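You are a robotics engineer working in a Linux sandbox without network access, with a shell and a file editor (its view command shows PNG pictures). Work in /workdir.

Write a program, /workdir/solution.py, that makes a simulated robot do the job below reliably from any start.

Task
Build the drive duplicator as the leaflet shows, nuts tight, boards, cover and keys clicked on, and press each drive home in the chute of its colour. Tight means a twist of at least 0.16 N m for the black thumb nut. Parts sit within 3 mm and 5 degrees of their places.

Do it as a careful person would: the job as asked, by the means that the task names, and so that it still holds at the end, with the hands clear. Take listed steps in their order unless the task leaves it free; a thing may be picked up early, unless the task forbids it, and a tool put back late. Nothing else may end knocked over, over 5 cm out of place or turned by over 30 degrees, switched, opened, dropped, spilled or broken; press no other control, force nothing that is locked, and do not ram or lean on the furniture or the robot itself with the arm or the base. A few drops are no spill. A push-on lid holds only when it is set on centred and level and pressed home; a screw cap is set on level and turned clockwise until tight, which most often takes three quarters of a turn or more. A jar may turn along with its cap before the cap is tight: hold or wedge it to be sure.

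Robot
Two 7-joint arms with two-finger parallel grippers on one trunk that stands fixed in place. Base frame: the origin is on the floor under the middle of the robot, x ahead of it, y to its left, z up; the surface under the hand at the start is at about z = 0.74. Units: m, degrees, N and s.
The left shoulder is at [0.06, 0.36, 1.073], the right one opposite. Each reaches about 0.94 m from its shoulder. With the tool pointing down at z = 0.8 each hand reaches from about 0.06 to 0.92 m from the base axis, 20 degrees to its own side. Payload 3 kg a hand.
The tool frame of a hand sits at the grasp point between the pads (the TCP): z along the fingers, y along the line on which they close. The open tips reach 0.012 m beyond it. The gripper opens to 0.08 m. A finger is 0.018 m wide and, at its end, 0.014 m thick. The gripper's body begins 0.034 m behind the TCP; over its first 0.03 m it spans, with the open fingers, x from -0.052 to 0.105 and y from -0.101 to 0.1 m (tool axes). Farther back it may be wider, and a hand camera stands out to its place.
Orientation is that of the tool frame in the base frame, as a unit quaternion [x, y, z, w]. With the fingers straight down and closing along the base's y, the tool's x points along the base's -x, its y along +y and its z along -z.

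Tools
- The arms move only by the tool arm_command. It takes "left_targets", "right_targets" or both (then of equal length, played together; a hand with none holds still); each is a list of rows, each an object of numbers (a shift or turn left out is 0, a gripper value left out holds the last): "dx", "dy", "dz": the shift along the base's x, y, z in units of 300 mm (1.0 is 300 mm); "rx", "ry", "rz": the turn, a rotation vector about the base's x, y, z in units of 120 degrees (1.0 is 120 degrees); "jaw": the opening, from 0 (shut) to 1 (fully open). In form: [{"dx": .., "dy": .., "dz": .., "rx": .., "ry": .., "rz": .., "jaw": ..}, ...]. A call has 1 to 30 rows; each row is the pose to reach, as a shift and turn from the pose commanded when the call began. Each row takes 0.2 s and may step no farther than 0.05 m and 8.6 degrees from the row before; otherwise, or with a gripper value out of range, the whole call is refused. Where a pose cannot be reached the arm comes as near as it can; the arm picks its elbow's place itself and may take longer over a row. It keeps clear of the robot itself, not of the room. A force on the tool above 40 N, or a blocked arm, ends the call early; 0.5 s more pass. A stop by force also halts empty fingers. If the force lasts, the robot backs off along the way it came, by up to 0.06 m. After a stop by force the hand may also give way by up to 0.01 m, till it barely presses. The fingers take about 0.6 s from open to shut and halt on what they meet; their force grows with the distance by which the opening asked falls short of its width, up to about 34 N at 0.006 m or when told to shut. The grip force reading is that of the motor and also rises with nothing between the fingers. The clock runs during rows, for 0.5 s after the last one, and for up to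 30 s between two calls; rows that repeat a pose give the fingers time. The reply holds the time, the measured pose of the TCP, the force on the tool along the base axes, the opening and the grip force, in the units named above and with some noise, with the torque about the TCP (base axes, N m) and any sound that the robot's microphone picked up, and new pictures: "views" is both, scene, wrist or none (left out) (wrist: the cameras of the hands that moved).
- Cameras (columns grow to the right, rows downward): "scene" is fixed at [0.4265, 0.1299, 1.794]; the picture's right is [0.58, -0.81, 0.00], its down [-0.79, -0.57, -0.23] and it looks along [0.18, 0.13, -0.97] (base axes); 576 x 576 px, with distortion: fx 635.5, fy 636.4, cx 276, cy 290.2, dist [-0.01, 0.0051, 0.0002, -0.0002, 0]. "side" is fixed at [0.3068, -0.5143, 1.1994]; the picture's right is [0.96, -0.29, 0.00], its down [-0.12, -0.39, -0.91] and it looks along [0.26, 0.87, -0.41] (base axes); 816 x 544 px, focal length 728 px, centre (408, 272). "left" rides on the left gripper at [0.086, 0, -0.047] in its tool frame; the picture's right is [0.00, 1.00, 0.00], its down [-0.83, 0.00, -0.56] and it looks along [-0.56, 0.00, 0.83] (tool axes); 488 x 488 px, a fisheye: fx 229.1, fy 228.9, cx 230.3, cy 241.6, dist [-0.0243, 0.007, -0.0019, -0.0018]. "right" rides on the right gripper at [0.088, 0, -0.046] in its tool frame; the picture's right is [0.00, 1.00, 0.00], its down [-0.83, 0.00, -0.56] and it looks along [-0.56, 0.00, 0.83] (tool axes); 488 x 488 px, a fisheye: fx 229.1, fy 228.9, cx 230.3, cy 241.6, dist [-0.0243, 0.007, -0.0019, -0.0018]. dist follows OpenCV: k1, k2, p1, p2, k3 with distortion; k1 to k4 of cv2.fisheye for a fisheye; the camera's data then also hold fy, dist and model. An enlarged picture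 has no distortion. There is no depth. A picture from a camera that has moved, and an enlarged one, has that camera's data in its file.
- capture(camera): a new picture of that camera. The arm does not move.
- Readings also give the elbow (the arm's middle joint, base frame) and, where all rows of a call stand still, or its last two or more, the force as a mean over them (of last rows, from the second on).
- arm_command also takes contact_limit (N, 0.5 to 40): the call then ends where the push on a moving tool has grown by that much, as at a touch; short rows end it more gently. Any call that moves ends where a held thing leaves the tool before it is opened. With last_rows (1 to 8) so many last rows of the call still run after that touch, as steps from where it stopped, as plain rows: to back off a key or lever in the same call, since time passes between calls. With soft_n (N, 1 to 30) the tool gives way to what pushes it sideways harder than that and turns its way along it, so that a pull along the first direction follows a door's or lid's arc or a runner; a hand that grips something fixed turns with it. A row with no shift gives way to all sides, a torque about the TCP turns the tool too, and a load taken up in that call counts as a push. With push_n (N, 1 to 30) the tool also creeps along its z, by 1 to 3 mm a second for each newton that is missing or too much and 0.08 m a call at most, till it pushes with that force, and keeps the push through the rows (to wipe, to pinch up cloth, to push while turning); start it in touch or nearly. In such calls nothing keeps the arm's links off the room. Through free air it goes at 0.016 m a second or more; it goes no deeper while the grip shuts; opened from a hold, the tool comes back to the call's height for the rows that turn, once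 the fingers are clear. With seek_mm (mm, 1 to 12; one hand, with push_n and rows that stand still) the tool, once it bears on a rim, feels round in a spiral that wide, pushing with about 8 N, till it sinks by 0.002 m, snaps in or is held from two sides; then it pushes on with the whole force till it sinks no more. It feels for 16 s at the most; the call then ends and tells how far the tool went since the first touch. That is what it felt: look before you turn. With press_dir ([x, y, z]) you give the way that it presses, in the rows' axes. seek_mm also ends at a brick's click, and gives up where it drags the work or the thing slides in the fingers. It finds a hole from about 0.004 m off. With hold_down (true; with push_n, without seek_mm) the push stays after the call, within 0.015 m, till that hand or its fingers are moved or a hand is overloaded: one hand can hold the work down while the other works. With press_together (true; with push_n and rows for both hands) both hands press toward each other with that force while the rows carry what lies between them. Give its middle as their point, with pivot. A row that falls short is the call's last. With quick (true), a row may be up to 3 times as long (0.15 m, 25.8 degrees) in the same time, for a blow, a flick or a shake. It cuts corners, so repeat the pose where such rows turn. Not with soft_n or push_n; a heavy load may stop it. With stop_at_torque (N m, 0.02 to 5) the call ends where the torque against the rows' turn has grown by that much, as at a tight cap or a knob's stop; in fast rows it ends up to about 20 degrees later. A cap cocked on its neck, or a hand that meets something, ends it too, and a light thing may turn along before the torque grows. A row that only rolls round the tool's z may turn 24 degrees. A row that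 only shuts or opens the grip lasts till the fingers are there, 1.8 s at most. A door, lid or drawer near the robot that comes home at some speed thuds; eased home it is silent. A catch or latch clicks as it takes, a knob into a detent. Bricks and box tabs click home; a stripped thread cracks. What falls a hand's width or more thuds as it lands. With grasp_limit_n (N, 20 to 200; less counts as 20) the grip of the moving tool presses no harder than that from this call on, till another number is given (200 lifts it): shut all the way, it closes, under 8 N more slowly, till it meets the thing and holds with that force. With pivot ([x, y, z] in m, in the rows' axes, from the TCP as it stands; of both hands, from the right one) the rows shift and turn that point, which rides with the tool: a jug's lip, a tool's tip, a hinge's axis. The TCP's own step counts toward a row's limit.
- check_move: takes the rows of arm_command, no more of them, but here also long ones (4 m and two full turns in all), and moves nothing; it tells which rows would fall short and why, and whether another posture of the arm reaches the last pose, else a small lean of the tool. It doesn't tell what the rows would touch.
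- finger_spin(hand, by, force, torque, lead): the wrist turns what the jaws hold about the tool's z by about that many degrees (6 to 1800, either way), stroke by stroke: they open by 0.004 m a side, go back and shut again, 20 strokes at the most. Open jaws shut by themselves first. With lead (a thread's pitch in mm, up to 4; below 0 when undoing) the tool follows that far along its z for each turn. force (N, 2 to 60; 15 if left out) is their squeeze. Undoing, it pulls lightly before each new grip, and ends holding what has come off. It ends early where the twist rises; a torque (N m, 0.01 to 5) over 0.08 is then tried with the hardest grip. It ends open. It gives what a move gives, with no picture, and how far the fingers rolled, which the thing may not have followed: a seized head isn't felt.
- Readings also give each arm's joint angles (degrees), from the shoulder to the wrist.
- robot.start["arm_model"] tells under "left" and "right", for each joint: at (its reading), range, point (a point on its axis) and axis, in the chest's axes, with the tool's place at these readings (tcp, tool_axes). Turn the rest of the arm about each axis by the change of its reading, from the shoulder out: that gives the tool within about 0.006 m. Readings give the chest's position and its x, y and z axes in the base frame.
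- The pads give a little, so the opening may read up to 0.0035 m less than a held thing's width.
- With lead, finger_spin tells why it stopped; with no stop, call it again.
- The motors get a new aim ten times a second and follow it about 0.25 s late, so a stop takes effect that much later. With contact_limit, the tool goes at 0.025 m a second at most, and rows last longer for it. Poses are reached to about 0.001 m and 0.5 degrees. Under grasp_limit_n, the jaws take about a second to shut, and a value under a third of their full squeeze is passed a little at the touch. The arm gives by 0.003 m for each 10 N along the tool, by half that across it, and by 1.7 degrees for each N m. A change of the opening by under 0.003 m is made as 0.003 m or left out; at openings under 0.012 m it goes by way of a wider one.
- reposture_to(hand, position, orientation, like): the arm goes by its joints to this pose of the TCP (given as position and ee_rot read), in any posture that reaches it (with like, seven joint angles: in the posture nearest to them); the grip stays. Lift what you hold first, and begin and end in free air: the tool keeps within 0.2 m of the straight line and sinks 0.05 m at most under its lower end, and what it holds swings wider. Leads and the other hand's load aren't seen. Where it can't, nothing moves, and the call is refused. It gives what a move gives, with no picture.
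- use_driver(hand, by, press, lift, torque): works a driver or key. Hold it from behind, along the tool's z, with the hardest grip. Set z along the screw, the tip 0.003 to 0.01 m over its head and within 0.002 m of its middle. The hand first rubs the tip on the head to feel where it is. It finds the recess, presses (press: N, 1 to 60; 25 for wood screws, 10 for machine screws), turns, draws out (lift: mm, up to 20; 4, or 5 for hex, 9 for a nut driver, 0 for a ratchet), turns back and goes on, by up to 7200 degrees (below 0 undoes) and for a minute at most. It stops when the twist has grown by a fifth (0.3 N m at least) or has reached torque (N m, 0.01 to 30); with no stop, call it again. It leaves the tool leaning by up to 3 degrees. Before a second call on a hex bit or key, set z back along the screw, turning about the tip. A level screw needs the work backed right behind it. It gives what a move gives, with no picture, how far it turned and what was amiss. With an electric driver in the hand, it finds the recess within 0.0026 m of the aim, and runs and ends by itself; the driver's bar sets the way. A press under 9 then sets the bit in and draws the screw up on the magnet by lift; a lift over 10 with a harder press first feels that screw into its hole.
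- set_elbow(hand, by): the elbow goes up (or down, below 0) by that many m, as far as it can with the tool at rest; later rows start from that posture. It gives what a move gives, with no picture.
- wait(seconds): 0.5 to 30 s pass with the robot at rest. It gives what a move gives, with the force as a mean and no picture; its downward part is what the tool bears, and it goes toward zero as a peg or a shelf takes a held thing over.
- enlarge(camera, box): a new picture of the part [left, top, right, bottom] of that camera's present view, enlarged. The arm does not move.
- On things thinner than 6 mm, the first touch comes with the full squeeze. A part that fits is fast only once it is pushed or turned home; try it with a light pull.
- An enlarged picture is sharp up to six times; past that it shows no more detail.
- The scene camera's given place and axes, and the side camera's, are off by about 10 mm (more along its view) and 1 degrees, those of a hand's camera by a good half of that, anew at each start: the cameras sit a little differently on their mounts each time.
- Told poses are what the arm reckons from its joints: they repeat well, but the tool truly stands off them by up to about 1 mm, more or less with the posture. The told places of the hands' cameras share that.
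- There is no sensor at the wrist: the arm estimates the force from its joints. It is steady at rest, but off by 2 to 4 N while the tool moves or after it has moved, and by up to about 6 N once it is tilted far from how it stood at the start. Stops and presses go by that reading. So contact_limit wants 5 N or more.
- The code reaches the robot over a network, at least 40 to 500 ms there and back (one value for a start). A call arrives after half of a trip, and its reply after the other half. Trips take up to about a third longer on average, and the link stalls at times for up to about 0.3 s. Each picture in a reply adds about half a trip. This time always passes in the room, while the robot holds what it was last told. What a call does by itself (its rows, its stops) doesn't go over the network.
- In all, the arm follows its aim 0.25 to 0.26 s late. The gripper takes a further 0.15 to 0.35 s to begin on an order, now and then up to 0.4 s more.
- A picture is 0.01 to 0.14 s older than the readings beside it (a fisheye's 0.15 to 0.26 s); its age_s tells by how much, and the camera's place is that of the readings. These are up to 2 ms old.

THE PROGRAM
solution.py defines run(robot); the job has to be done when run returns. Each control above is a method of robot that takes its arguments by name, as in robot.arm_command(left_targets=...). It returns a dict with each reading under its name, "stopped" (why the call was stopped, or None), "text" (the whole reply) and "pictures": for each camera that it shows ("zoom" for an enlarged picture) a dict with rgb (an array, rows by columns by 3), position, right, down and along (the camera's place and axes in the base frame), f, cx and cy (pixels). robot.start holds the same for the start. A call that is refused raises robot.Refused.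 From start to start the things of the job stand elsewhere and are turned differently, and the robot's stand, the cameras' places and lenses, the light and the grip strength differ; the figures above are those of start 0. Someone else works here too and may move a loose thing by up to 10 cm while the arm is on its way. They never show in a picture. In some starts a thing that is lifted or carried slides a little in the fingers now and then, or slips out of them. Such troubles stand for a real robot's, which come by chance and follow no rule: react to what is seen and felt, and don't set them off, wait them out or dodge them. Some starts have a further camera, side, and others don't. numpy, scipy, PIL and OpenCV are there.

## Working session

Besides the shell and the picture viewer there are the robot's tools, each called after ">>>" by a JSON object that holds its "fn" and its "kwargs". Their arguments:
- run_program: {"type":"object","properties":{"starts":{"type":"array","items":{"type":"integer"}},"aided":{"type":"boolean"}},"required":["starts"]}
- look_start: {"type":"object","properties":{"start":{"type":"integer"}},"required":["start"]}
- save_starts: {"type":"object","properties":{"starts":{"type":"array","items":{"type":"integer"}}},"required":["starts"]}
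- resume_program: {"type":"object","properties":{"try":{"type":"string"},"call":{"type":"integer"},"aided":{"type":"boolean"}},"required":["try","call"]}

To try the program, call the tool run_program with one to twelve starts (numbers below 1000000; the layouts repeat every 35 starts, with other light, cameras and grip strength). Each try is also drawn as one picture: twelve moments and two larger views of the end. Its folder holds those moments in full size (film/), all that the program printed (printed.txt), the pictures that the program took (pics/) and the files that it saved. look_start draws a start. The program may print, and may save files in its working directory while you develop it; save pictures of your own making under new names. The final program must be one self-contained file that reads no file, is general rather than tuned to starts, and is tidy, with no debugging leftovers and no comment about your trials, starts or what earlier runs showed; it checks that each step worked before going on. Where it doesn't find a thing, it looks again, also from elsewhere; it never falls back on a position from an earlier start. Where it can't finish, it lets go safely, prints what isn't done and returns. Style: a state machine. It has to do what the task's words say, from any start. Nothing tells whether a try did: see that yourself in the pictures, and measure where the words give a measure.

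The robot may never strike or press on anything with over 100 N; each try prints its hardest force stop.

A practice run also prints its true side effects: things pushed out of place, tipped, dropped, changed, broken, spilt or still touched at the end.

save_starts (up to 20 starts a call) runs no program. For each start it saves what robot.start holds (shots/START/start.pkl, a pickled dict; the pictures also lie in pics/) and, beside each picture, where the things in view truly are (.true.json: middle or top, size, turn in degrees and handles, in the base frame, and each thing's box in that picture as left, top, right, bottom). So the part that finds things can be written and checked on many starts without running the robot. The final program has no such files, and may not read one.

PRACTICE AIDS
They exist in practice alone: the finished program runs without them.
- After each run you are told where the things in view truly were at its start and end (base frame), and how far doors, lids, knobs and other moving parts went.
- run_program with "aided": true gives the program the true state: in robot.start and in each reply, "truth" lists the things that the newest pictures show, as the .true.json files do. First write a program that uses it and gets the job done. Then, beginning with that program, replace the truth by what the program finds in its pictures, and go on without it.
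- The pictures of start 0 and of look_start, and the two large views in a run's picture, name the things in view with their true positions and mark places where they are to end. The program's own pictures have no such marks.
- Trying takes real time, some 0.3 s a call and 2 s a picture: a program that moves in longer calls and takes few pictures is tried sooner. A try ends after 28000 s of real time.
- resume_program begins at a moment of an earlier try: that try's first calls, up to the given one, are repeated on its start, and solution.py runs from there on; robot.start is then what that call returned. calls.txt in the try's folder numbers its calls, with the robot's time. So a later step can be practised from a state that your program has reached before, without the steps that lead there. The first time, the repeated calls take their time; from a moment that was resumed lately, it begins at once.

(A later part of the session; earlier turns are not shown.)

>>> {"fn": "run_program", "kwargs": {"starts": [15,22]}}

```text
start 15: the program ran to its end; ended at 15 s after 6 calls; force stops 0; side effects: none; picture: runs/014_start15/film.png
truly, at the start (base frame, m): duplicator base middle [0.523, 0.097, 0.759], turned -60.0 degrees; orange drive chute middle [0.801, 0.165, 0.766], turned -81.0 degrees; teal drive chute middle [0.868, 0.097, 0.766], turned -90.0 degrees; clamp bar middle [0.861, 0.314, 0.747], turned -109.0 degrees; clamp bar middle [0.519, 0.413, 0.747], turned -12.0 degrees; connector board middle [0.624, -0.102, 0.747], turned -92.0 degrees; target drive middle [0.722, -0.119, 0.817], turned -120.0 degrees; connector board middle [0.726, 0.16, 0.747], turned 104.0 degrees; source drive middle [0.767, -0.145, 0.817], turned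 -120.0 degrees; black thumb nut middle [0.697, -0.004, 0.746], turned -39.0 degrees; black thumb nut middle [0.788, 0.005, 0.746], turned 103.0 degrees; switch board middle [0.645, 0.336, 0.751], turned -127.0 degrees; display module middle [0.77, 0.495, 0.748], turned -37.0 degrees; switch cover middle [0.922, 0.412, 0.748], turned -41.0 degrees; white key cap middle [0.674, 0.139, 0.746], turned -44.0 degrees; red key cap middle [0.738, 0.321, 0.746], turned -152.0 degrees
truly, at the end (base frame, m): duplicator base middle [0.523, 0.097, 0.759], turned -60.0 degrees; orange drive chute middle [0.801, 0.165, 0.766], turned -81.0 degrees; teal drive chute middle [0.868, 0.097, 0.766], turned -90.0 degrees; clamp bar middle [0.861, 0.314, 0.747], turned -109.0 degrees; clamp bar middle [0.519, 0.413, 0.747], turned -12.0 degrees; connector board middle [0.624, -0.102, 0.747], turned -92.0 degrees; target drive middle [0.722, -0.119, 0.817], turned -120.0 degrees; connector board middle [0.726, 0.16, 0.747], turned 104.0 degrees; source drive middle [0.767, -0.145, 0.817], turned -120.0 degrees; black thumb nut middle [0.697, -0.004, 0.746], turned -39.0 degrees; black thumb nut middle [0.788, 0.005, 0.746], turned 103.0 degrees; switch board middle [0.645, 0.336, 0.751], turned -127.0 degrees; display module middle [0.77, 0.495, 0.748], turned -37.0 degrees; switch cover middle [0.922, 0.412, 0.748], turned -41.0 degrees; white key cap middle [0.674, 0.139, 0.746], turned -44.0 degrees; red key cap middle [0.738, 0.321, 0.746], turned -152.0 degrees
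0.6 0.95 wall at 0.5521 True [-0.4 -0.2  1.4]
0.4 1.2 wall at 0.5518 True [-0.2 -2.2  1.4]

start 22: the program ran to its end; ended at 19 s after 6 calls; force stops 0; side effects: none; picture: runs/014_start22/film.png
truly, at the start (base frame, m): duplicator base middle [0.444, 0.168, 0.759], turned -173.0 degrees; orange drive chute middle [0.75, 0.15, 0.766], turned -82.0 degrees; teal drive chute middle [0.83, 0.166, 0.766], turned -92.0 degrees; clamp bar middle [0.602, 0.229, 0.747], turned -16.0 degrees; clamp bar middle [0.749, 0.333, 0.747], turned -119.0 degrees; connector board middle [0.499, -0.044, 0.747], turned 78.0 degrees; target drive middle [0.762, -0.029, 0.817], turned -102.0 degrees; connector board middle [0.677, 0.17, 0.747], turned 79.0 degrees; source drive middle [0.813, -0.04, 0.817], turned -102.0 degrees; black thumb nut middle [0.595, 0.088, 0.746], turned -21.0 degrees; black thumb nut middle [0.615, 0.032, 0.746], turned 15.0 degrees; switch board middle [0.413, 0.444, 0.751], turned 18.0 degrees; display module middle [0.759, 0.472, 0.748], turned 1.0 degrees; switch cover middle [0.557, 0.409, 0.748], turned 52.0 degrees; white key cap middle [0.653, 0.304, 0.746], turned -152.0 degrees; red key cap middle [0.416, 0.308, 0.746], turned -8.0 degrees
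truly, at the end (base frame, m): duplicator base middle [0.444, 0.168, 0.759], turned -173.0 degrees; orange drive chute middle [0.75, 0.15, 0.766], turned -82.0 degrees; teal drive chute middle [0.83, 0.166, 0.766], turned -92.0 degrees; clamp bar middle [0.602, 0.229, 0.747], turned -16.0 degrees; clamp bar middle [0.749, 0.333, 0.747], turned -119.0 degrees; connector board middle [0.499, -0.044, 0.747], turned 78.0 degrees; target drive middle [0.762, -0.029, 0.817], turned -102.0 degrees; connector board middle [0.677, 0.17, 0.747], turned 79.0 degrees; source drive middle [0.813, -0.04, 0.817], turned -102.0 degrees; black thumb nut middle [0.595, 0.088, 0.746], turned -21.0 degrees; black thumb nut middle [0.615, 0.032, 0.746], turned 15.0 degrees; switch board middle [0.413, 0.444, 0.751], turned 18.0 degrees; display module middle [0.759, 0.472, 0.748], turned 1.0 degrees; switch cover middle [0.557, 0.409, 0.748], turned 52.0 degrees; white key cap middle [0.653, 0.304, 0.746], turned -152.0 degrees; red key cap middle [0.416, 0.308, 0.746], turned -8.0 degrees
0.6 0.95 wall at 0.6017 True [-0.1  0.  -1.4]
0.4 1.2 wall at 0.6019 True [-0.4 -0.7 -0.7]
```

```bash
cd /workdir && ls -la . src dev && wc -l src/*.py
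```

```text
.:
total 108
drwxr-xr-x  9 agent agent  4096 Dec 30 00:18 .
drwxr-xr-x 22 root  root   4096 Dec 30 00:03 ..
drwxr-xr-x  2 agent agent  4096 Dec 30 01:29 dev
drwxr-xr-x  2 agent agent  4096 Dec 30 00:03 pics
drwxr-xr-x 28 agent agent  4096 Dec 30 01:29 runs
drwxr-xr-x 37 agent agent  4096 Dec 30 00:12 shots
-rw-r--r--  1 agent agent 66085 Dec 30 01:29 solution.py
drwxr-xr-x  2 agent agent  4096 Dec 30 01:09 src
drwxr-xr-x  3 agent agent  4096 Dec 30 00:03 start0
drwxr-xr-x  2 agent agent  4096 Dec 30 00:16 v

dev:
total 268
drwxr-xr-x 2 agent agent  4096 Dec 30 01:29 .
drwxr-xr-x 9 agent agent  4096 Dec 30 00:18 ..
-rw-r--r-- 1 agent agent  9610 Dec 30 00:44 B2.pkl
-rw-r--r-- 1 agent agent 10034 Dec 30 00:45 B4.pkl
-rw-r--r-- 1 agent agent   278 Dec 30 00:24 E1.pkl
-rw-r--r-- 1 agent agent   541 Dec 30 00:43 E8.pkl
-rw-r--r-- 1 agent agent  1523 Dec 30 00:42 b1.py
-rw-r--r-- 1 agent agent   414 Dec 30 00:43 b2.py
-rw-r--r-- 1 agent agent   247 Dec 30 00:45 b3.py
-rw-r--r-- 1 agent agent   826 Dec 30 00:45 b4.py
-rw-r--r-- 1 agent agent   270 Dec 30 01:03 build.py
-rw-r--r-- 1 agent agent  4485 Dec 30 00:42 bundle.py
-rw-r--r-- 1 agent agent  2615 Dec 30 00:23 cal0.py
-rw-r--r-- 1 agent agent   457 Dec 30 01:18 cal_13_0.pkl
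-rw-r--r-- 1 agent agent   457 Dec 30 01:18 cal_13_1.pkl
-rw-r--r-- 1 agent agent   457 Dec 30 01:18 cal_13_10.pkl
-rw-r--r-- 1 agent agent   457 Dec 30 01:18 cal_13_12.pkl
-rw-r--r-- 1 agent agent   457 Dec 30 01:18 cal_13_15.pkl
-rw-r--r-- 1 agent agent   457 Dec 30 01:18 cal_13_22.pkl
-rw-r--r-- 1 agent agent   457 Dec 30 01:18 cal_13_26.pkl
-rw-r--r-- 1 agent agent   457 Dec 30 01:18 cal_13_31.pkl
-rw-r--r-- 1 agent agent   457 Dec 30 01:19 cal_13_33.pkl
-rw-r--r-- 1 agent agent   457 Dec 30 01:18 cal_13_4.pkl
-rw-r--r-- 1 agent agent  1119 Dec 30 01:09 ds.py
-rw-r--r-- 1 agent agent  1193 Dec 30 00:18 e1.py
-rw-r--r-- 1 agent agent  2305 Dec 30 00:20 e2.py
-rw-r--r-- 1 agent agent  2287 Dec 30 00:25 e3.py
-rw-r--r-- 1 agent agent  3003 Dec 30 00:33 e4.py
-rw-r--r-- 1 agent agent  1905 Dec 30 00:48 e5.py
-rw-r--r-- 1 agent agent  1259 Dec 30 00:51 e6.py
-rw-r--r-- 1 agent agent   472 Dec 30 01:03 e7.py
-rw-r--r-- 1 agent agent   320 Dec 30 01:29 e8.py
-rw-r--r-- 1 agent agent  3651 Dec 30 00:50 exp_lib.py
-rw-r--r-- 1 agent agent  2645 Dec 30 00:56 feas.py
-rw-r--r-- 1 agent agent 27879 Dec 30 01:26 found13.pkl
-rw-r--r-- 1 agent agent  2135 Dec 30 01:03 hooks.py
-rw-r--r-- 1 agent agent  2451 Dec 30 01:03 ld.py
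-rw-r--r-- 1 agent agent  1113 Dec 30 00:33 m1.py
-rw-r--r-- 1 agent agent  3809 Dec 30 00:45 models.py
-rw-r--r-- 1 agent agent   804 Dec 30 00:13 mont.py
-rw-r--r-- 1 agent agent   428 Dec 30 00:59 stat.py
-rw-r--r-- 1 agent agent   654 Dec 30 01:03 t1.py
-rw-r--r-- 1 agent agent  1507 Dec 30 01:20 t10.py
-rw-r--r-- 1 agent agent  1570 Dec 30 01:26 t11.py
-rw-r--r-- 1 agent agent  1444 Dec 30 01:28 t12.py
-rw-r--r-- 1 agent agent   470 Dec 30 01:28 t13.py
-rw-r--r-- 1 agent agent   955 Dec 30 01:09 t2.py
-rw-r--r-- 1 agent agent   669 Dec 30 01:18 t3.py
-rw-r--r-- 1 agent agent   279 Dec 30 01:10 t4.py
-rw-r--r-- 1 agent agent   816 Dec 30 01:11 t5.py
-rw-r--r-- 1 agent agent   962 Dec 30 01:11 t6.py
-rw-r--r-- 1 agent agent  1576 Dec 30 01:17 t7.py
-rw-r--r-- 1 agent agent  1665 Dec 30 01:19 t8.py
-rw-r--r-- 1 agent agent   491 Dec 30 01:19 t9.py
-rw-r--r-- 1 agent agent   273 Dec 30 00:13 truth.py
-rw-r--r-- 1 agent agent  1561 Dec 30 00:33 tune.py

src:
total 88
drwxr-xr-x 2 agent agent  4096 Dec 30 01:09 .
drwxr-xr-x 9 agent agent  4096 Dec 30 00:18 ..
-rw-r--r-- 1 agent agent  4822 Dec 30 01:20 a_core.py
-rw-r--r-- 1 agent agent  7693 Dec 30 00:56 b_shape.py
-rw-r--r-- 1 agent agent 10188 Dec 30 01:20 c_parts.py
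-rw-r--r-- 1 agent agent  8647 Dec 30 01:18 d_fit.py
-rw-r--r-- 1 agent agent  4414 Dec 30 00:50 e_arm.py
-rw-r--r-- 1 agent agent  6139 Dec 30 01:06 f_plan.py
-rw-r--r-- 1 agent agent  5728 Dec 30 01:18 g_hand.py
-rw-r--r-- 1 agent agent 12160 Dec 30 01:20 h_find.py
-rw-r--r-- 1 agent agent  3820 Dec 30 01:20 i_cell.py
  157 src/a_core.py
  159 src/b_shape.py
  220 src/c_parts.py
  165 src/d_fit.py
   78 src/e_arm.py
  132 src/f_plan.py
  138 src/g_hand.py
  226 src/h_find.py
   79 src/i_cell.py
 1354 total
```

```bash
cd /workdir && cat src/a_core.py src/b_shape.py
```

```text
import copy
import functools
import math

import cv2
import numpy as np
from scipy.optimize import least_squares
from scipy.spatial.distance import cdist
from scipy.spatial.transform import Rotation

MM = 0.001
HANDS = ("left", "right")
UP = np.array([0.0, 0.0, 1.0])
TABLE = 0.74
NO_POINTS = np.zeros((0, 3))
PLATE_TONES = np.array([5.18, -0.03, -0.03])


# ---------------------------------------------------------------- poses

def pose(p=(0, 0, 0), R=None):
    T = np.eye(4)
    T[:3, 3] = p
    if R is not None:
        T[:3, :3] = R
    return T


def place(x=0.0, y=0.0, z=0.0, yaw=0.0):
    """An upright pose, given in mm and degrees."""
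    return pose(np.array([x, y, z]) * MM, rot_z(yaw))


def rot(v):
    return cv2.Rodrigues(np.asarray(v, float))[0]


def rot_x(deg):
    return rot([math.radians(deg), 0, 0])


def rot_y(deg):
    return rot([0, math.radians(deg), 0])


def rot_z(deg):
    return rot([0, 0, math.radians(deg)])


def rotvec(R):
    return Rotation.from_matrix(R[:3, :3]).as_rotvec()


def inv(T):
    return pose(-T[:3, :3].T @ T[:3, 3], T[:3, :3].T)


def apply(T, points):
    return np.asarray(points, float) @ T[:3, :3].T + T[:3, 3]


def shifted(T, d):
    return pose(T[:3, 3] + d, T[:3, :3])


def yaw_of(T):
    return math.degrees(math.atan2(T[1, 0] - T[0, 1], T[0, 0] + T[1, 1]))


def wrap(deg):
    return (deg + 180) % 360 - 180


def unit(v):
    return v / (np.linalg.norm(v, axis=-1, keepdims=True) + 1e-12)


def angle_between(A, B):
    return math.degrees(np.linalg.norm(rotvec(A[:3, :3].T @ B[:3, :3])))


def blend(A, B, s):
    turn = rotvec(B[:3, :3] @ A[:3, :3].T)
    return pose(A[:3, 3] + s * (B[:3, 3] - A[:3, 3]), rot(s * turn) @ A[:3, :3])


DOWN = np.diag([-1.0, 1.0, -1.0])


def tool_down(yaw, pitch=0.0):
    """Fingers down, turned by yaw; a positive pitch swings the tips away from the camera's side."""
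    return rot_z(yaw) @ rot_y(-pitch) @ DOWN


# ---------------------------------------------------------------- pictures

class View:
    """A picture with its camera. T is the camera's pose in the base frame."""

    def __init__(self, picture):
        self.rgb = np.ascontiguousarray(picture["rgb"])
        axes = np.array([picture["right"], picture["down"], picture["along"]], float).T
        u, _, vt = np.linalg.svd(axes)
        self.told = pose(picture["position"], u @ vt)
        self.T = self.told.copy()
        self.f = np.array([picture["f"], picture.get("fy", picture["f"])], float)
        self.c = np.array([picture["cx"], picture["cy"]], float)
        self.model = picture.get("model")
        self.dist = np.array(picture["dist"], float) if self.model else None
        self.size = np.array(self.rgb.shape[1::-1])
        self.screens, self.smoothed, self.mask, self.grey = [], {}, None, PLATE_TONES

    def pixels(self, q):
        """Pixels of points that are given in the camera's frame."""
        q = np.asarray(q, float)
        if self.model == "fisheye":
            r = np.hypot(q[..., 0], q[..., 1]) + 1e-12
            t = np.arctan2(r, q[..., 2])
            k = self.dist
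            s = t * t
            xy = q[..., :2] * (t * (1 + s * (k[0] + s * (k[1] + s * (k[2] + s * k[3])))) / r)[..., None]
        else:
            xy = q[..., :2] / np.maximum(q[..., 2:], 1e-6)
            if self.model:
                k1, k2, p1, p2, k3 = self.dist
                x, y = xy[..., 0], xy[..., 1]
                s = np.minimum(x * x + y * y, 4.0)
                g = 1 + s * (k1 + s * (k2 + s * k3))
                xy = np.stack([x * g + 2 * p1 * x * y + p2 * (s + 2 * x * x),
                               y * g + p1 * (s + 2 * y * y) + 2 * p2 * x * y], -1)
        return xy * self.f + self.c

    def project(self, points):
        return self.pixels((np.asarray(points, float) - self.T[:3, 3]) @ self.T[:3, :3])

    def rays(self, uv):
        """Directions in the base frame along which these pixels look."""
        xy = (np.asarray(uv, float) - self.c) / self.f
        if self.model == "fisheye":
            r = np.linalg.norm(xy, axis=-1, keepdims=True) + 1e-12
            t, k = r.copy(), self.dist
            for _ in range(8):
                s = t * t
                t = r / (1 + s * (k[0] + s * (k[1] + s * (k[2] + s * k[3]))))
            q = np.concatenate([xy / r * np.sin(t), np.cos(t)], -1)
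        else:
            q = np.concatenate([xy, np.ones_like(xy[..., :1])], -1)
            for _ in range(4 if self.model else 0):
                q[..., :2] += xy - (self.pixels(q) - self.c) / self.f
        return unit(q) @ self.T[:3, :3].T

    def on_plane(self, uv, z):
        d = self.rays(uv)
        return self.T[:3, 3] + d * ((z - self.T[2, 3]) / d[..., 2])[..., None]

    def inside(self, uv, margin=2):
        return np.all((uv >= margin) & (uv <= self.size - 1 - margin), -1)
# ---------------------------------------------------------------- shapes

def rectangle(x0, x1, y0, y1):
    return np.array([(x0, y0), (x1, y0), (x1, y1), (x0, y1)], float)


def circle(x, y, r, n):
    a = np.arange(n) * 2 * np.pi / n
    return np.stack([x + r * np.cos(a), y + r * np.sin(a)], -1)


class Solid:
    """An upright convex prism, given in mm."""

    def __init__(self, outline, z0, z1):
        outline = np.asarray(outline, float) * MM
        d = unit(np.roll(outline, -1, 0) - outline)
        n = np.stack([d[:, 1], -d[:, 0], 0 * d[:, 0]], -1)
        self.normals = np.vstack([n, UP, -UP])
        self.offsets = np.r_[np.sum(n[:, :2] * outline, 1), z1 * MM, -z0 * MM]
        self.corners = np.array([(*p, z * MM) for z in (z0, z1) for p in outline])

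    def moved(self, T):
        other = copy.copy(self)
        other.normals, other.corners = self.normals @ T[:3, :3].T, apply(T, self.corners)
        other.offsets = self.offsets + other.normals @ T[:3, 3]
        return other

    def skin(self):
        """Points on the top and down the corners, close enough that no finger passes between them."""
        foot, top = np.split(self.corners, 2)
        lines = [(p, q, 3 * MM) for p, q in zip(top, np.roll(top, -1, 0))]
        lines += [(p, q, 8 * MM) for p, q in zip(top, foot)][::max(1, len(top) // 4)]
        points = [np.linspace(p, q, math.ceil(np.linalg.norm(q - p) / gap), endpoint=False) for p, q, gap in lines]
        x, y = (np.arange(top[:, i].min() + 5 * MM, top[:, i].max(), 9 * MM) for i in (0, 1))
        grid = np.stack([*np.meshgrid(x, y), np.full((len(y), len(x)), top[0, 2])], -1).reshape(-1, 3)
        return np.vstack(points + [grid[self.distance(grid) < 0.1 * MM]])

    def hides(self, points, eye, grow):
        room = self.offsets + grow - points @ self.normals.T
        rate = (eye - points) @ self.normals.T
        t = room / np.where(np.abs(rate) < 1e-12, 1e-12, rate)
        enter = np.where(rate < 0, t, 0).max(1)
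        leave = np.where(rate >= 0, t, 1).min(1)
        return np.maximum(enter, 0) < np.minimum(leave, 1)

    def distance(self, points):
        """A lower bound of the distance of these points, negative inside."""
        d = points @ self.normals.T - self.offsets
        side, height = d[:, :-2].max(1), d[:, -2:].max(1)
        return np.where((side > 0) & (height > 0), np.hypot(side, height), np.maximum(side, height))


class Shape:
    """The solids of a thing and the edges by which it is seen, given in mm and kept in m."""

    def __init__(self, pitch=1.0):
        self.solids, self.rows, self.pitch = [], [], pitch

    def edge(self, p, q, a, b, radius=0.0, weight=1.0):
        """The edge p-q between faces with the normals a and b. A rounded one is given by its axis."""
        p, q = np.array(p, float), np.array(q, float)
        n = max(1, round(np.linalg.norm(q - p) / self.pitch))
        for s in (np.arange(n) + 0.5) / n:
            self.rows.append([*(p + s * (q - p)) * MM, *unit(q - p), *a, *b, radius * MM, weight])

    def rim(self, outline, z, face=1, wall=1, trim=0.6, radius=0.0, weight=1.0):
        """The edges round a level face that looks up (1) or down (-1); wall is -1 round a hole."""
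        for p, q in zip(outline, np.roll(outline, -1, 0)):
            d = unit(q - p)
            n = wall * np.array([d[1], -d[0], 0])
            inward = -radius * (n + face * UP)
            self.edge(np.r_[p + trim * d, z] + inward, np.r_[q - trim * d, z] + inward, face * UP, n,
                      radius, weight)

    def ring(self, x, y, r, z, face=1, wall=1, radius=0.0, weight=1.0):
        n = max(12, round(2 * np.pi * r / self.pitch))
        for c, s in circle(0, 0, 1, n):
            out = wall * np.array([c, s, 0])
            p = np.array([x + r * c, y + r * s, z]) - radius * (out + face * UP)
            self.rows.append([*p * MM, -s, c, 0, *(face * UP), *out, radius * MM, weight])

    def uprights(self, outline, z0, z1, radius=0.0, weight=1.0):
        d = unit(np.roll(outline, -1, 0) - outline)
        n = np.stack([d[:, 1], -d[:, 0], 0 * d[:, 0]], -1)
        for p, a, b in zip(outline, np.roll(n, 1, 0), n):
            p = p - radius * (a + b)[:2]
            self.edge((*p, z0 + 0.5), (*p, z1 - 0.5), a, b, radius, weight)

    def box(self, x0, x1, y0, y1, z0, z1, top=1.0, sides=1.0, foot=0.0, corner=0.0):
        outline = rectangle(x0, x1, y0, y1)
        cut = 0.55 * corner + 0.01
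        self.solids.append(Solid([(x0 + cut, y0), (x1 - cut, y0), (x1, y0 + cut), (x1, y1 - cut), (x1 - cut, y1),
                                  (x0 + cut, y1), (x0, y1 - cut), (x0, y0 + cut)] if corner else outline, z0, z1))
        if top:
            self.rim(outline, z1, trim=corner + 0.6, weight=top)
        if foot:
            self.rim(outline, z0, face=-1, trim=corner + 0.6, weight=foot)
        if sides:
            self.uprights(outline, z0, z1, corner, sides)

    def cylinder(self, x, y, r, z0, z1, top=1.0, sides=1.0, foot=0.0):
        self.solids.append(Solid(circle(x, y, r, 12), z0, z1))
        if top:
            self.ring(x, y, r, z1, weight=top)
        if foot:
            self.ring(x, y, r, z0, face=-1, weight=foot)
        if sides:
            self.uprights(rectangle(x - r, x + r, y - r, y + r), z0, z1, r, sides)

    def add(self, other, T, weight=1.0):
        """Takes in another shape that stands at the pose T."""
        self.solids += [solid.moved(T) for solid in other.solids]
        turned = [v @ T[:3, :3].T for v in (other.along, other.a, other.b)]
        if weight:
            self.rows += list(np.column_stack([apply(T, other.point), *turned, other.radius, weight * other.weight]))

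    def done(self):
        rows = np.array(self.rows).reshape(-1, 14)
        self.point, self.along, self.a, self.b = (rows[:, i:i + 3] for i in (0, 3, 6, 9))
        self.radius, self.weight = rows[:, 12], rows[:, 13]
        corners = np.vstack([s.corners for s in self.solids])
        self.low, self.high = corners.min(0), corners.max(0)
        self.middle = (self.low + self.high) / 2
        self.corners = np.array([(x, y, z) for x in (self.low[0], self.high[0])
                                 for y in (self.low[1], self.high[1]) for z in (self.low[2], self.high[2])])
        return self

    def skin(self):
        return np.vstack([solid.skin() for solid in self.solids])

    def hides(self, points, eye, grow):
        hidden = np.zeros(len(points), bool)
        for solid in self.solids:
            hidden |= solid.hides(points, eye, grow)
        return hidden

    def distance(self, points):
        return np.min([solid.distance(points) for solid in self.solids], 0)

    def facing(self, eye):
        """Which edge points face eye (in the shape's frame), and where they are as seen from there."""
        sight = eye - self.point
        sight -= self.along * np.sum(sight * self.along, 1, keepdims=True)
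        far = np.linalg.norm(sight, axis=1, keepdims=True) + 1e-9
        sight /= far
        fa, fb = np.sum(sight * self.a, 1), np.sum(sight * self.b, 1)
        out = np.cross(self.along, sight)
        out *= np.sign(np.sum(out * (self.a + self.b), 1, keepdims=True))
        seen = np.where(self.radius > 0, fa * fb < 0, np.maximum(fa, fb) > 0.08)
        return seen, self.point + self.radius[:, None] * unit(out + sight * self.radius[:, None] / far)

    def visible(self, eye):
        """The numbers and places of the edge points that are seen from eye."""
        seen, points = self.facing(eye)
        index = np.flatnonzero(seen)
        index = index[~self.hides(points[index], eye, -0.2 * MM)]
        return index, points[index]
```

```bash
cd /workdir && cat src/c_parts.py
```

```text
# ---------------------------------------------------------------- the parts of the kit (mm, from the middle of the foot)

ROWS = {"A": 49, "B": 5}
LETTERS = {"A": ([(-4.7, -4.4), (-1.25, 4.7)], [(1.25, 4.7), (4.7, -4.4)], [(-1.7, -2.5), (1.7, -2.5)]),
           "B": ([(-4.45, -4.6), (-4.45, 4.6)], [(-3.8, 5.25), (1.2, 5.25), (3.4, 4.4), (4.1, 2.5)],
                 [(-3.8, -5.25), (1.3, -5.25), (3.6, -4.5), (4.7, -2.4)])}
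STUDS = ((-88, 27), (88, 27))
STEMS = (2, 26, 50)
PLATE = 10
PANEL = -51


def base_shape():
    s = Shape(3.0)
    s.solids += [Solid(rectangle(-103, 103, -74, 74), 3, 7.5), Solid(rectangle(-101, 101, -72, 72), 2, PLATE)]
    s.rim(rectangle(-104, 104, -75, 75), PLATE, trim=4, radius=3.7, weight=0.5)
    s.rim(rectangle(-104, 104, -75, 75), 2, face=-1, trim=4, radius=3.7, weight=0.2)
    s.pitch = 0.8
    for row, strokes in LETTERS.items():
        for stroke in strokes:
            for (x0, y0), (x1, y1) in zip(stroke, stroke[1:]):
                s.edge((x0, y0 + ROWS[row], PLATE), (x1, y1 + ROWS[row], PLATE), UP, UP, weight=2)
    for x, y in [(x, y) for y in ROWS.values() for x in (-66, -35, 28, 66)] + [(-48, -47), (36, -55)]:
        s.cylinder(x, y, 3, PLATE, 13, top=0.3, foot=1)
        s.cylinder(x, y, 2, 13, 15, sides=0)
    for x, y in STUDS:
        s.cylinder(x, y, 2.95, PLATE, 37.5, top=0, foot=1)
        s.ring(x, y, 2.95, 38.7, radius=1.5)
    return s.done()


def board_shape(length, width, top):
    s = Shape()
    s.box(-length, length, -width, width, top - 1.6, top, sides=0)
    s.box(0.2 - length, length - 0.2, 0.1 - width, width - 0.1, 0, top - 1.6, top=0, foot=0.5, corner=1.5)
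    return s


def connector_shape():
    s = board_shape(45, 13, 7.6)
    s.box(-42, 1.2, 7.45, 11.6, 7.6, 14.3, foot=0.5)
    return s.done()


def switch_shape():
    s = board_shape(60, 16, 7.8)
    s.box(-52, -16, -4.9, 4.9, 7.8, 14, foot=0.5)
    for x in STEMS:
        s.box(x - 6, x + 6, -6, 6, 7.8, 11.3, sides=0)
        s.box(x - 2.3, x + 2.3, -2.3, 2.3, 11.3, 21.9, foot=0.5)
    return s.done()


def chute_shape():
    s = Shape(1.5)
    for side in (-1, 1):
        s.solids += [Solid(rectangle(-55.2, 55.2, *sorted(side * np.array([14.5, 17.5]))), 0, 51.8),
                     Solid(rectangle(*sorted(side * np.array([52.2, 55.2])), -17.5, 17.5), 0, 51.8)]
        s.box(*sorted(side * np.array([54, 98])), -12, 12, 0, 5.8, foot=0.5)
        s.ring(side * 66, 0, 3.25, 5.8, wall=-1)
    outline = rectangle(-55.2, 55.2, -17.5, 17.5)
    s.rim(outline, 51.8)
    s.rim(outline, 0, face=-1, weight=0.5)
    s.uprights(outline, 0, 51.8)
    s.rim(rectangle(-51.3, 51.3, -13.55, 13.55), 49.7, wall=-1)
    return s.done()


def clamp_shape():
    s = Shape(0.7)
    s.box(-10, 10, -32, 32, 5.3, 15, foot=1, corner=2.2)
    s.box(-9.6, 9.6, -9.3, 9.3, 0, 5.3, top=0, foot=0.5)
    s.ring(0, 0, 3.35, 15, wall=-1)
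    return s.done()


def nut_shape():
    s = Shape(0.6)
    s.cylinder(0, 0, 11.7, 0, 10.5, top=0, sides=0.5, foot=0.5)
    s.cylinder(0, 0, 11, 10.5, 11.5, sides=0)
    s.ring(0, 0, 3.35, 11.5, wall=-1)
    return s.done()


def display_shape():
    s = Shape(0.7)
    s.box(-20.85, 20.85, -8.95, 8.95, 6.2, 17, foot=1)
    s.solids.append(Solid(rectangle(-15, 15, -2, 2), 0, 6.2))
    s.rim(rectangle(-18.1, 18.1, -6.55, 6.55), 17)
    return s.done()


def cover_shape():
    s = Shape()
    s.box(-63.5, 63.5, -19.5, 19.5, 0, 16.1, foot=0.5, corner=2.2)
    s.rim(rectangle(-56, -12, -10, 10), 16.1, wall=-1)
    for x in STEMS:
        s.rim(rectangle(x - 3.6, x + 3.6, -3.6, 3.6), 16.1, wall=-1)
    return s.done()


def key_shape():
    s = Shape(0.5)
    s.cylinder(0, 0, 7.5, 0, 9.7, top=0, foot=1)
    s.solids.append(Solid(circle(0, 0, 6.5, 12), 9.7, 10.9))
    s.ring(0, 0, 7.5, 10.9, radius=1.2)
    return s.done()


def drive_shape():
    s = Shape(1.5)
    s.box(-50.8, 50.8, -12.5, 12.5, 0, 144.2, top=0, sides=0.4)
    s.solids.append(Solid(rectangle(-44, 44, -10, 10), 144.2, 147))
    s.rim(rectangle(-40.2, 40.2, -9.3, 9.3), 147)
    s.edge((-45, -12.3, 144.2), (45, -12.3, 144.2), UP, (0, -1, 0), weight=0.5)
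    for side in (-1, 1):
        s.edge((side * 50.6, -9, 144.2), (side * 50.6, 1, 144.2), UP, (side, 0, 0))
    return s.done()


class Grip:
    """A way to hold a part: the tool's pose in the part's frame and the width between the pads.

    The tips are at (x, y, z) in mm. They close along the part's y, or along its x for a yaw of 90."""

    def __init__(self, x, y, z, yaw, pitch, width, cost, roll=0.0):
        R = tool_down(yaw, pitch) @ rot_x(roll)
        tilt = math.radians(abs(pitch))
        self.T = pose(np.array([x, y, z + 8 * math.sin(tilt)]) * MM - 12 * MM * R[:, 2], R)
        self.width, self.pitch, self.roll = width * MM, pitch, roll
        self.cost = cost + (pitch / 25) ** 2


def grips(spots, yaw, width, cost=0.0, pitches=(0, -12, 12, -24, 24, -36), both_ways=True):
    return [Grip(x, y, z, yaw + flip, pitch, width, cost + extra) for x, y, z, extra in spots
            for flip in ((0, 180) if both_ways else (0,)) for pitch in pitches]


class Paint:
    """A patch of one colour on top of a part or on its front or back. Colours are tones less those of the base."""

    def __init__(self, colour, x, y, z):
        self.colour = np.array(colour)
        self.normal = np.array([0, np.sign(y), 0]) if np.ndim(z) else UP
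        spans = [np.linspace(*span, 5) if np.ndim(span) else [span] for span in (x, y, z)]
        self.points = np.stack(np.meshgrid(*spans), -1).reshape(-1, 3) * MM


GREY, WHITE, BLACK, SILVER = (-0.05, 0, 0), (0.2, 0.02, 0.03), (-1.15, -0.03, 0), (-0.4, -0.04, 0)
GREEN, TEAL, ORANGE = (-0.65, -0.42, 0), (-0.55, -0.5, -0.16), (-0.4, 0.31, 0.47)
RED, YELLOW, SCREEN = (-0.67, 0.58, 0.3), (-0.15, 0.08, 0.52), (-0.15, -0.05, 0.09)


class Kind:
    """A kind of part. top is the height of its clearest rims; turns lists the turns that leave it the same."""

    def __init__(self, name, shape, top, paints, turns=(0,), holds=()):
        self.name, self.shape, self.top, self.paints = name, shape, top * MM, paints
        self.turns, self.grips, self.round = turns, holds, len(turns) > 2


HALF, ROUND = (0, 180), tuple(range(0, 360, 15))
CHUTE_GRIPS = (grips([(x, 0, 36, abs(x) / 25) for x in (0, -25, 25)], 0, 35, both_ways=False)
               + grips([(x, y, 38, abs(x) / 25) for x in (0, -25, 25) for y in (-15.5, 15.5)], 0, 4, 0.5,
                       both_ways=False)
               + grips([(x, 0, 36, 0) for x in (-53.2, 53.2)], 90, 4, 2.0, (0, -8, 8, -16, 16, -24, 24), False))
KEY_GRIPS = grips([(0, 0, 2, 0)], 0, 15, both_ways=False)
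DRIVE_GRIPS = grips([(0, 0, 128, 0)], 0, 26, pitches=range(-60, 61, 10))

BASE = Kind("base", base_shape(), 7, [Paint(GREY, (-90, 90), (-68, -62), PLATE)])
CONNECTOR = Kind("connector board", connector_shape(), 7.6,
                 [Paint(GREEN, (5, 40), (-11, -8), 7.6), Paint(GREEN, (-40, 40), (-6, 0), 7.6),
                  Paint(BLACK, (-38, -3), (9, 10), 14.3)],
                 holds=grips([(x, 0, 1.3, abs(x) / 20) for x in (0, -18, 18)], 0, 26)
                 + grips([(-20, 9.5, 8.6, 0)], 90, 44, 3.0))
CHUTE, KEY, DRIVE = chute_shape(), key_shape(), drive_shape()
TEAL_CHUTE, ORANGE_CHUTE = (
    Kind(name + " chute", CHUTE, 51, [Paint(colour, (-50, 50), y, 51.3) for y in (-15.6, 15.6)], HALF, CHUTE_GRIPS)
    for name, colour in (("teal", TEAL), ("orange", ORANGE)))
CLAMP = Kind("clamp bar", clamp_shape(), 15, [Paint(GREY, (-6, 6), y, 15) for y in ((-28, -8), (8, 28))], HALF,
             grips([(0, 0, 6, 0)], 90, 20, 1.0, both_ways=False) + grips([(0, 0, 6, 0)], 0, 64, both_ways=False))
NUT = Kind("thumb nut", nut_shape(), 11.5, [Paint(BLACK, (-7, 7), (-7, 7), 11.5)], ROUND,
           grips([(0, 0, 2, 0)], 0, 23.5, both_ways=False))
SWITCH = Kind("switch board", switch_shape(), 7.2,
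              [Paint(GREEN, (-55, 55), y, 7.8) for y in (-12, 12)] + [Paint(BLACK, (-48, -20), (-3, 3), 14)],
              holds=grips([(26, 0, 14.8, 0)], 90, 52.6) + grips([(14, 0, 14.8, 0)], 90, 28.6, 1.0)
              + grips([(x, 0, 1.3, abs(x) / 50) for x in (0, -50, 50)], 0, 32))
DISPLAY = Kind("display", display_shape(), 17, [Paint(SCREEN, (-14, 14), (-4, 4), 17)], HALF,
               grips([(0, 0, 7, 0)], 0, 18, both_ways=False) + grips([(0, 0, 7, 0)], 90, 41.7, both_ways=False))
COVER = Kind("cover", cover_shape(), 16.1, [Paint(BLACK, (-58, 58), y, 16.1) for y in (-15, 15)],
             holds=grips([(x, 0, 4, abs(x) / 60) for x in (0, -54, 54, -58, 58)], 0, 39,
                         pitches=(0, -12, 12, -20, 20, -28, 28, -36)))
WHITE_KEY, RED_KEY, YELLOW_KEY = (
    Kind(name + " key", KEY, 10, [Paint(colour, (-4, 4), (-4, 4), 10.9)], ROUND, KEY_GRIPS)
    for name, colour in (("white", WHITE), ("red", RED), ("yellow", YELLOW)))
TEAL_DRIVE, ORANGE_DRIVE = (
    Kind(name + " drive", DRIVE, 146, [Paint(colour, x, (-6, 6), 147) for x in ((-35, -5), (5, 35))]
         + [Paint(SILVER, (-35, 35), -12.6, (128, 140)), Paint(BLACK, (-35, 35), 12.6, (128, 140))], holds=DRIVE_GRIPS)
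    for name, colour in (("teal", TEAL), ("orange", ORANGE)))


class Seat:
    """A place in the duplicator. The part is entered from `entry` mm above it and let go `early` mm above it."""

    def __init__(self, kind, label, x, y, z, entry, early=0.0):
        self.kind, self.name, self.T = kind, (kind.name + " " + label).strip(), place(x, y, z)
        self.entry, self.early = entry * MM, early * MM


LEAFLET = [
    [Seat(CONNECTOR, row, 0, y, PLATE, 5) for row, y in ROWS.items()],
    [Seat(TEAL_CHUTE, "", 0, ROWS["A"], PLATE, 15), Seat(ORANGE_CHUTE, "", 0, ROWS["B"], PLATE, 15)],
    [Seat(CLAMP, side, x, y, PLATE + 0.6, 28.5) for side, (x, y) in zip(HANDS, STUDS)],
    [Seat(NUT, side, x, y, PLATE + 15.6, 13.5) for side, (x, y) in zip(HANDS, STUDS)],
    [Seat(SWITCH, "", 0, PANEL, PLATE, 5)],
    [Seat(DISPLAY, "", -34, PANEL, PLATE + 7.8, 6.5)],
    [Seat(COVER, "", 0, PANEL, PLATE, 25)],
    [Seat(kind, "", x, PANEL, PLATE + 16.5, 6) for kind, x in zip((WHITE_KEY, RED_KEY, YELLOW_KEY), STEMS)],
    [Seat(TEAL_DRIVE, "", 0, ROWS["A"], PLATE + 7.6, 45, 8), Seat(ORANGE_DRIVE, "", 0, ROWS["B"], PLATE + 7.6, 45, 8)],
]
```

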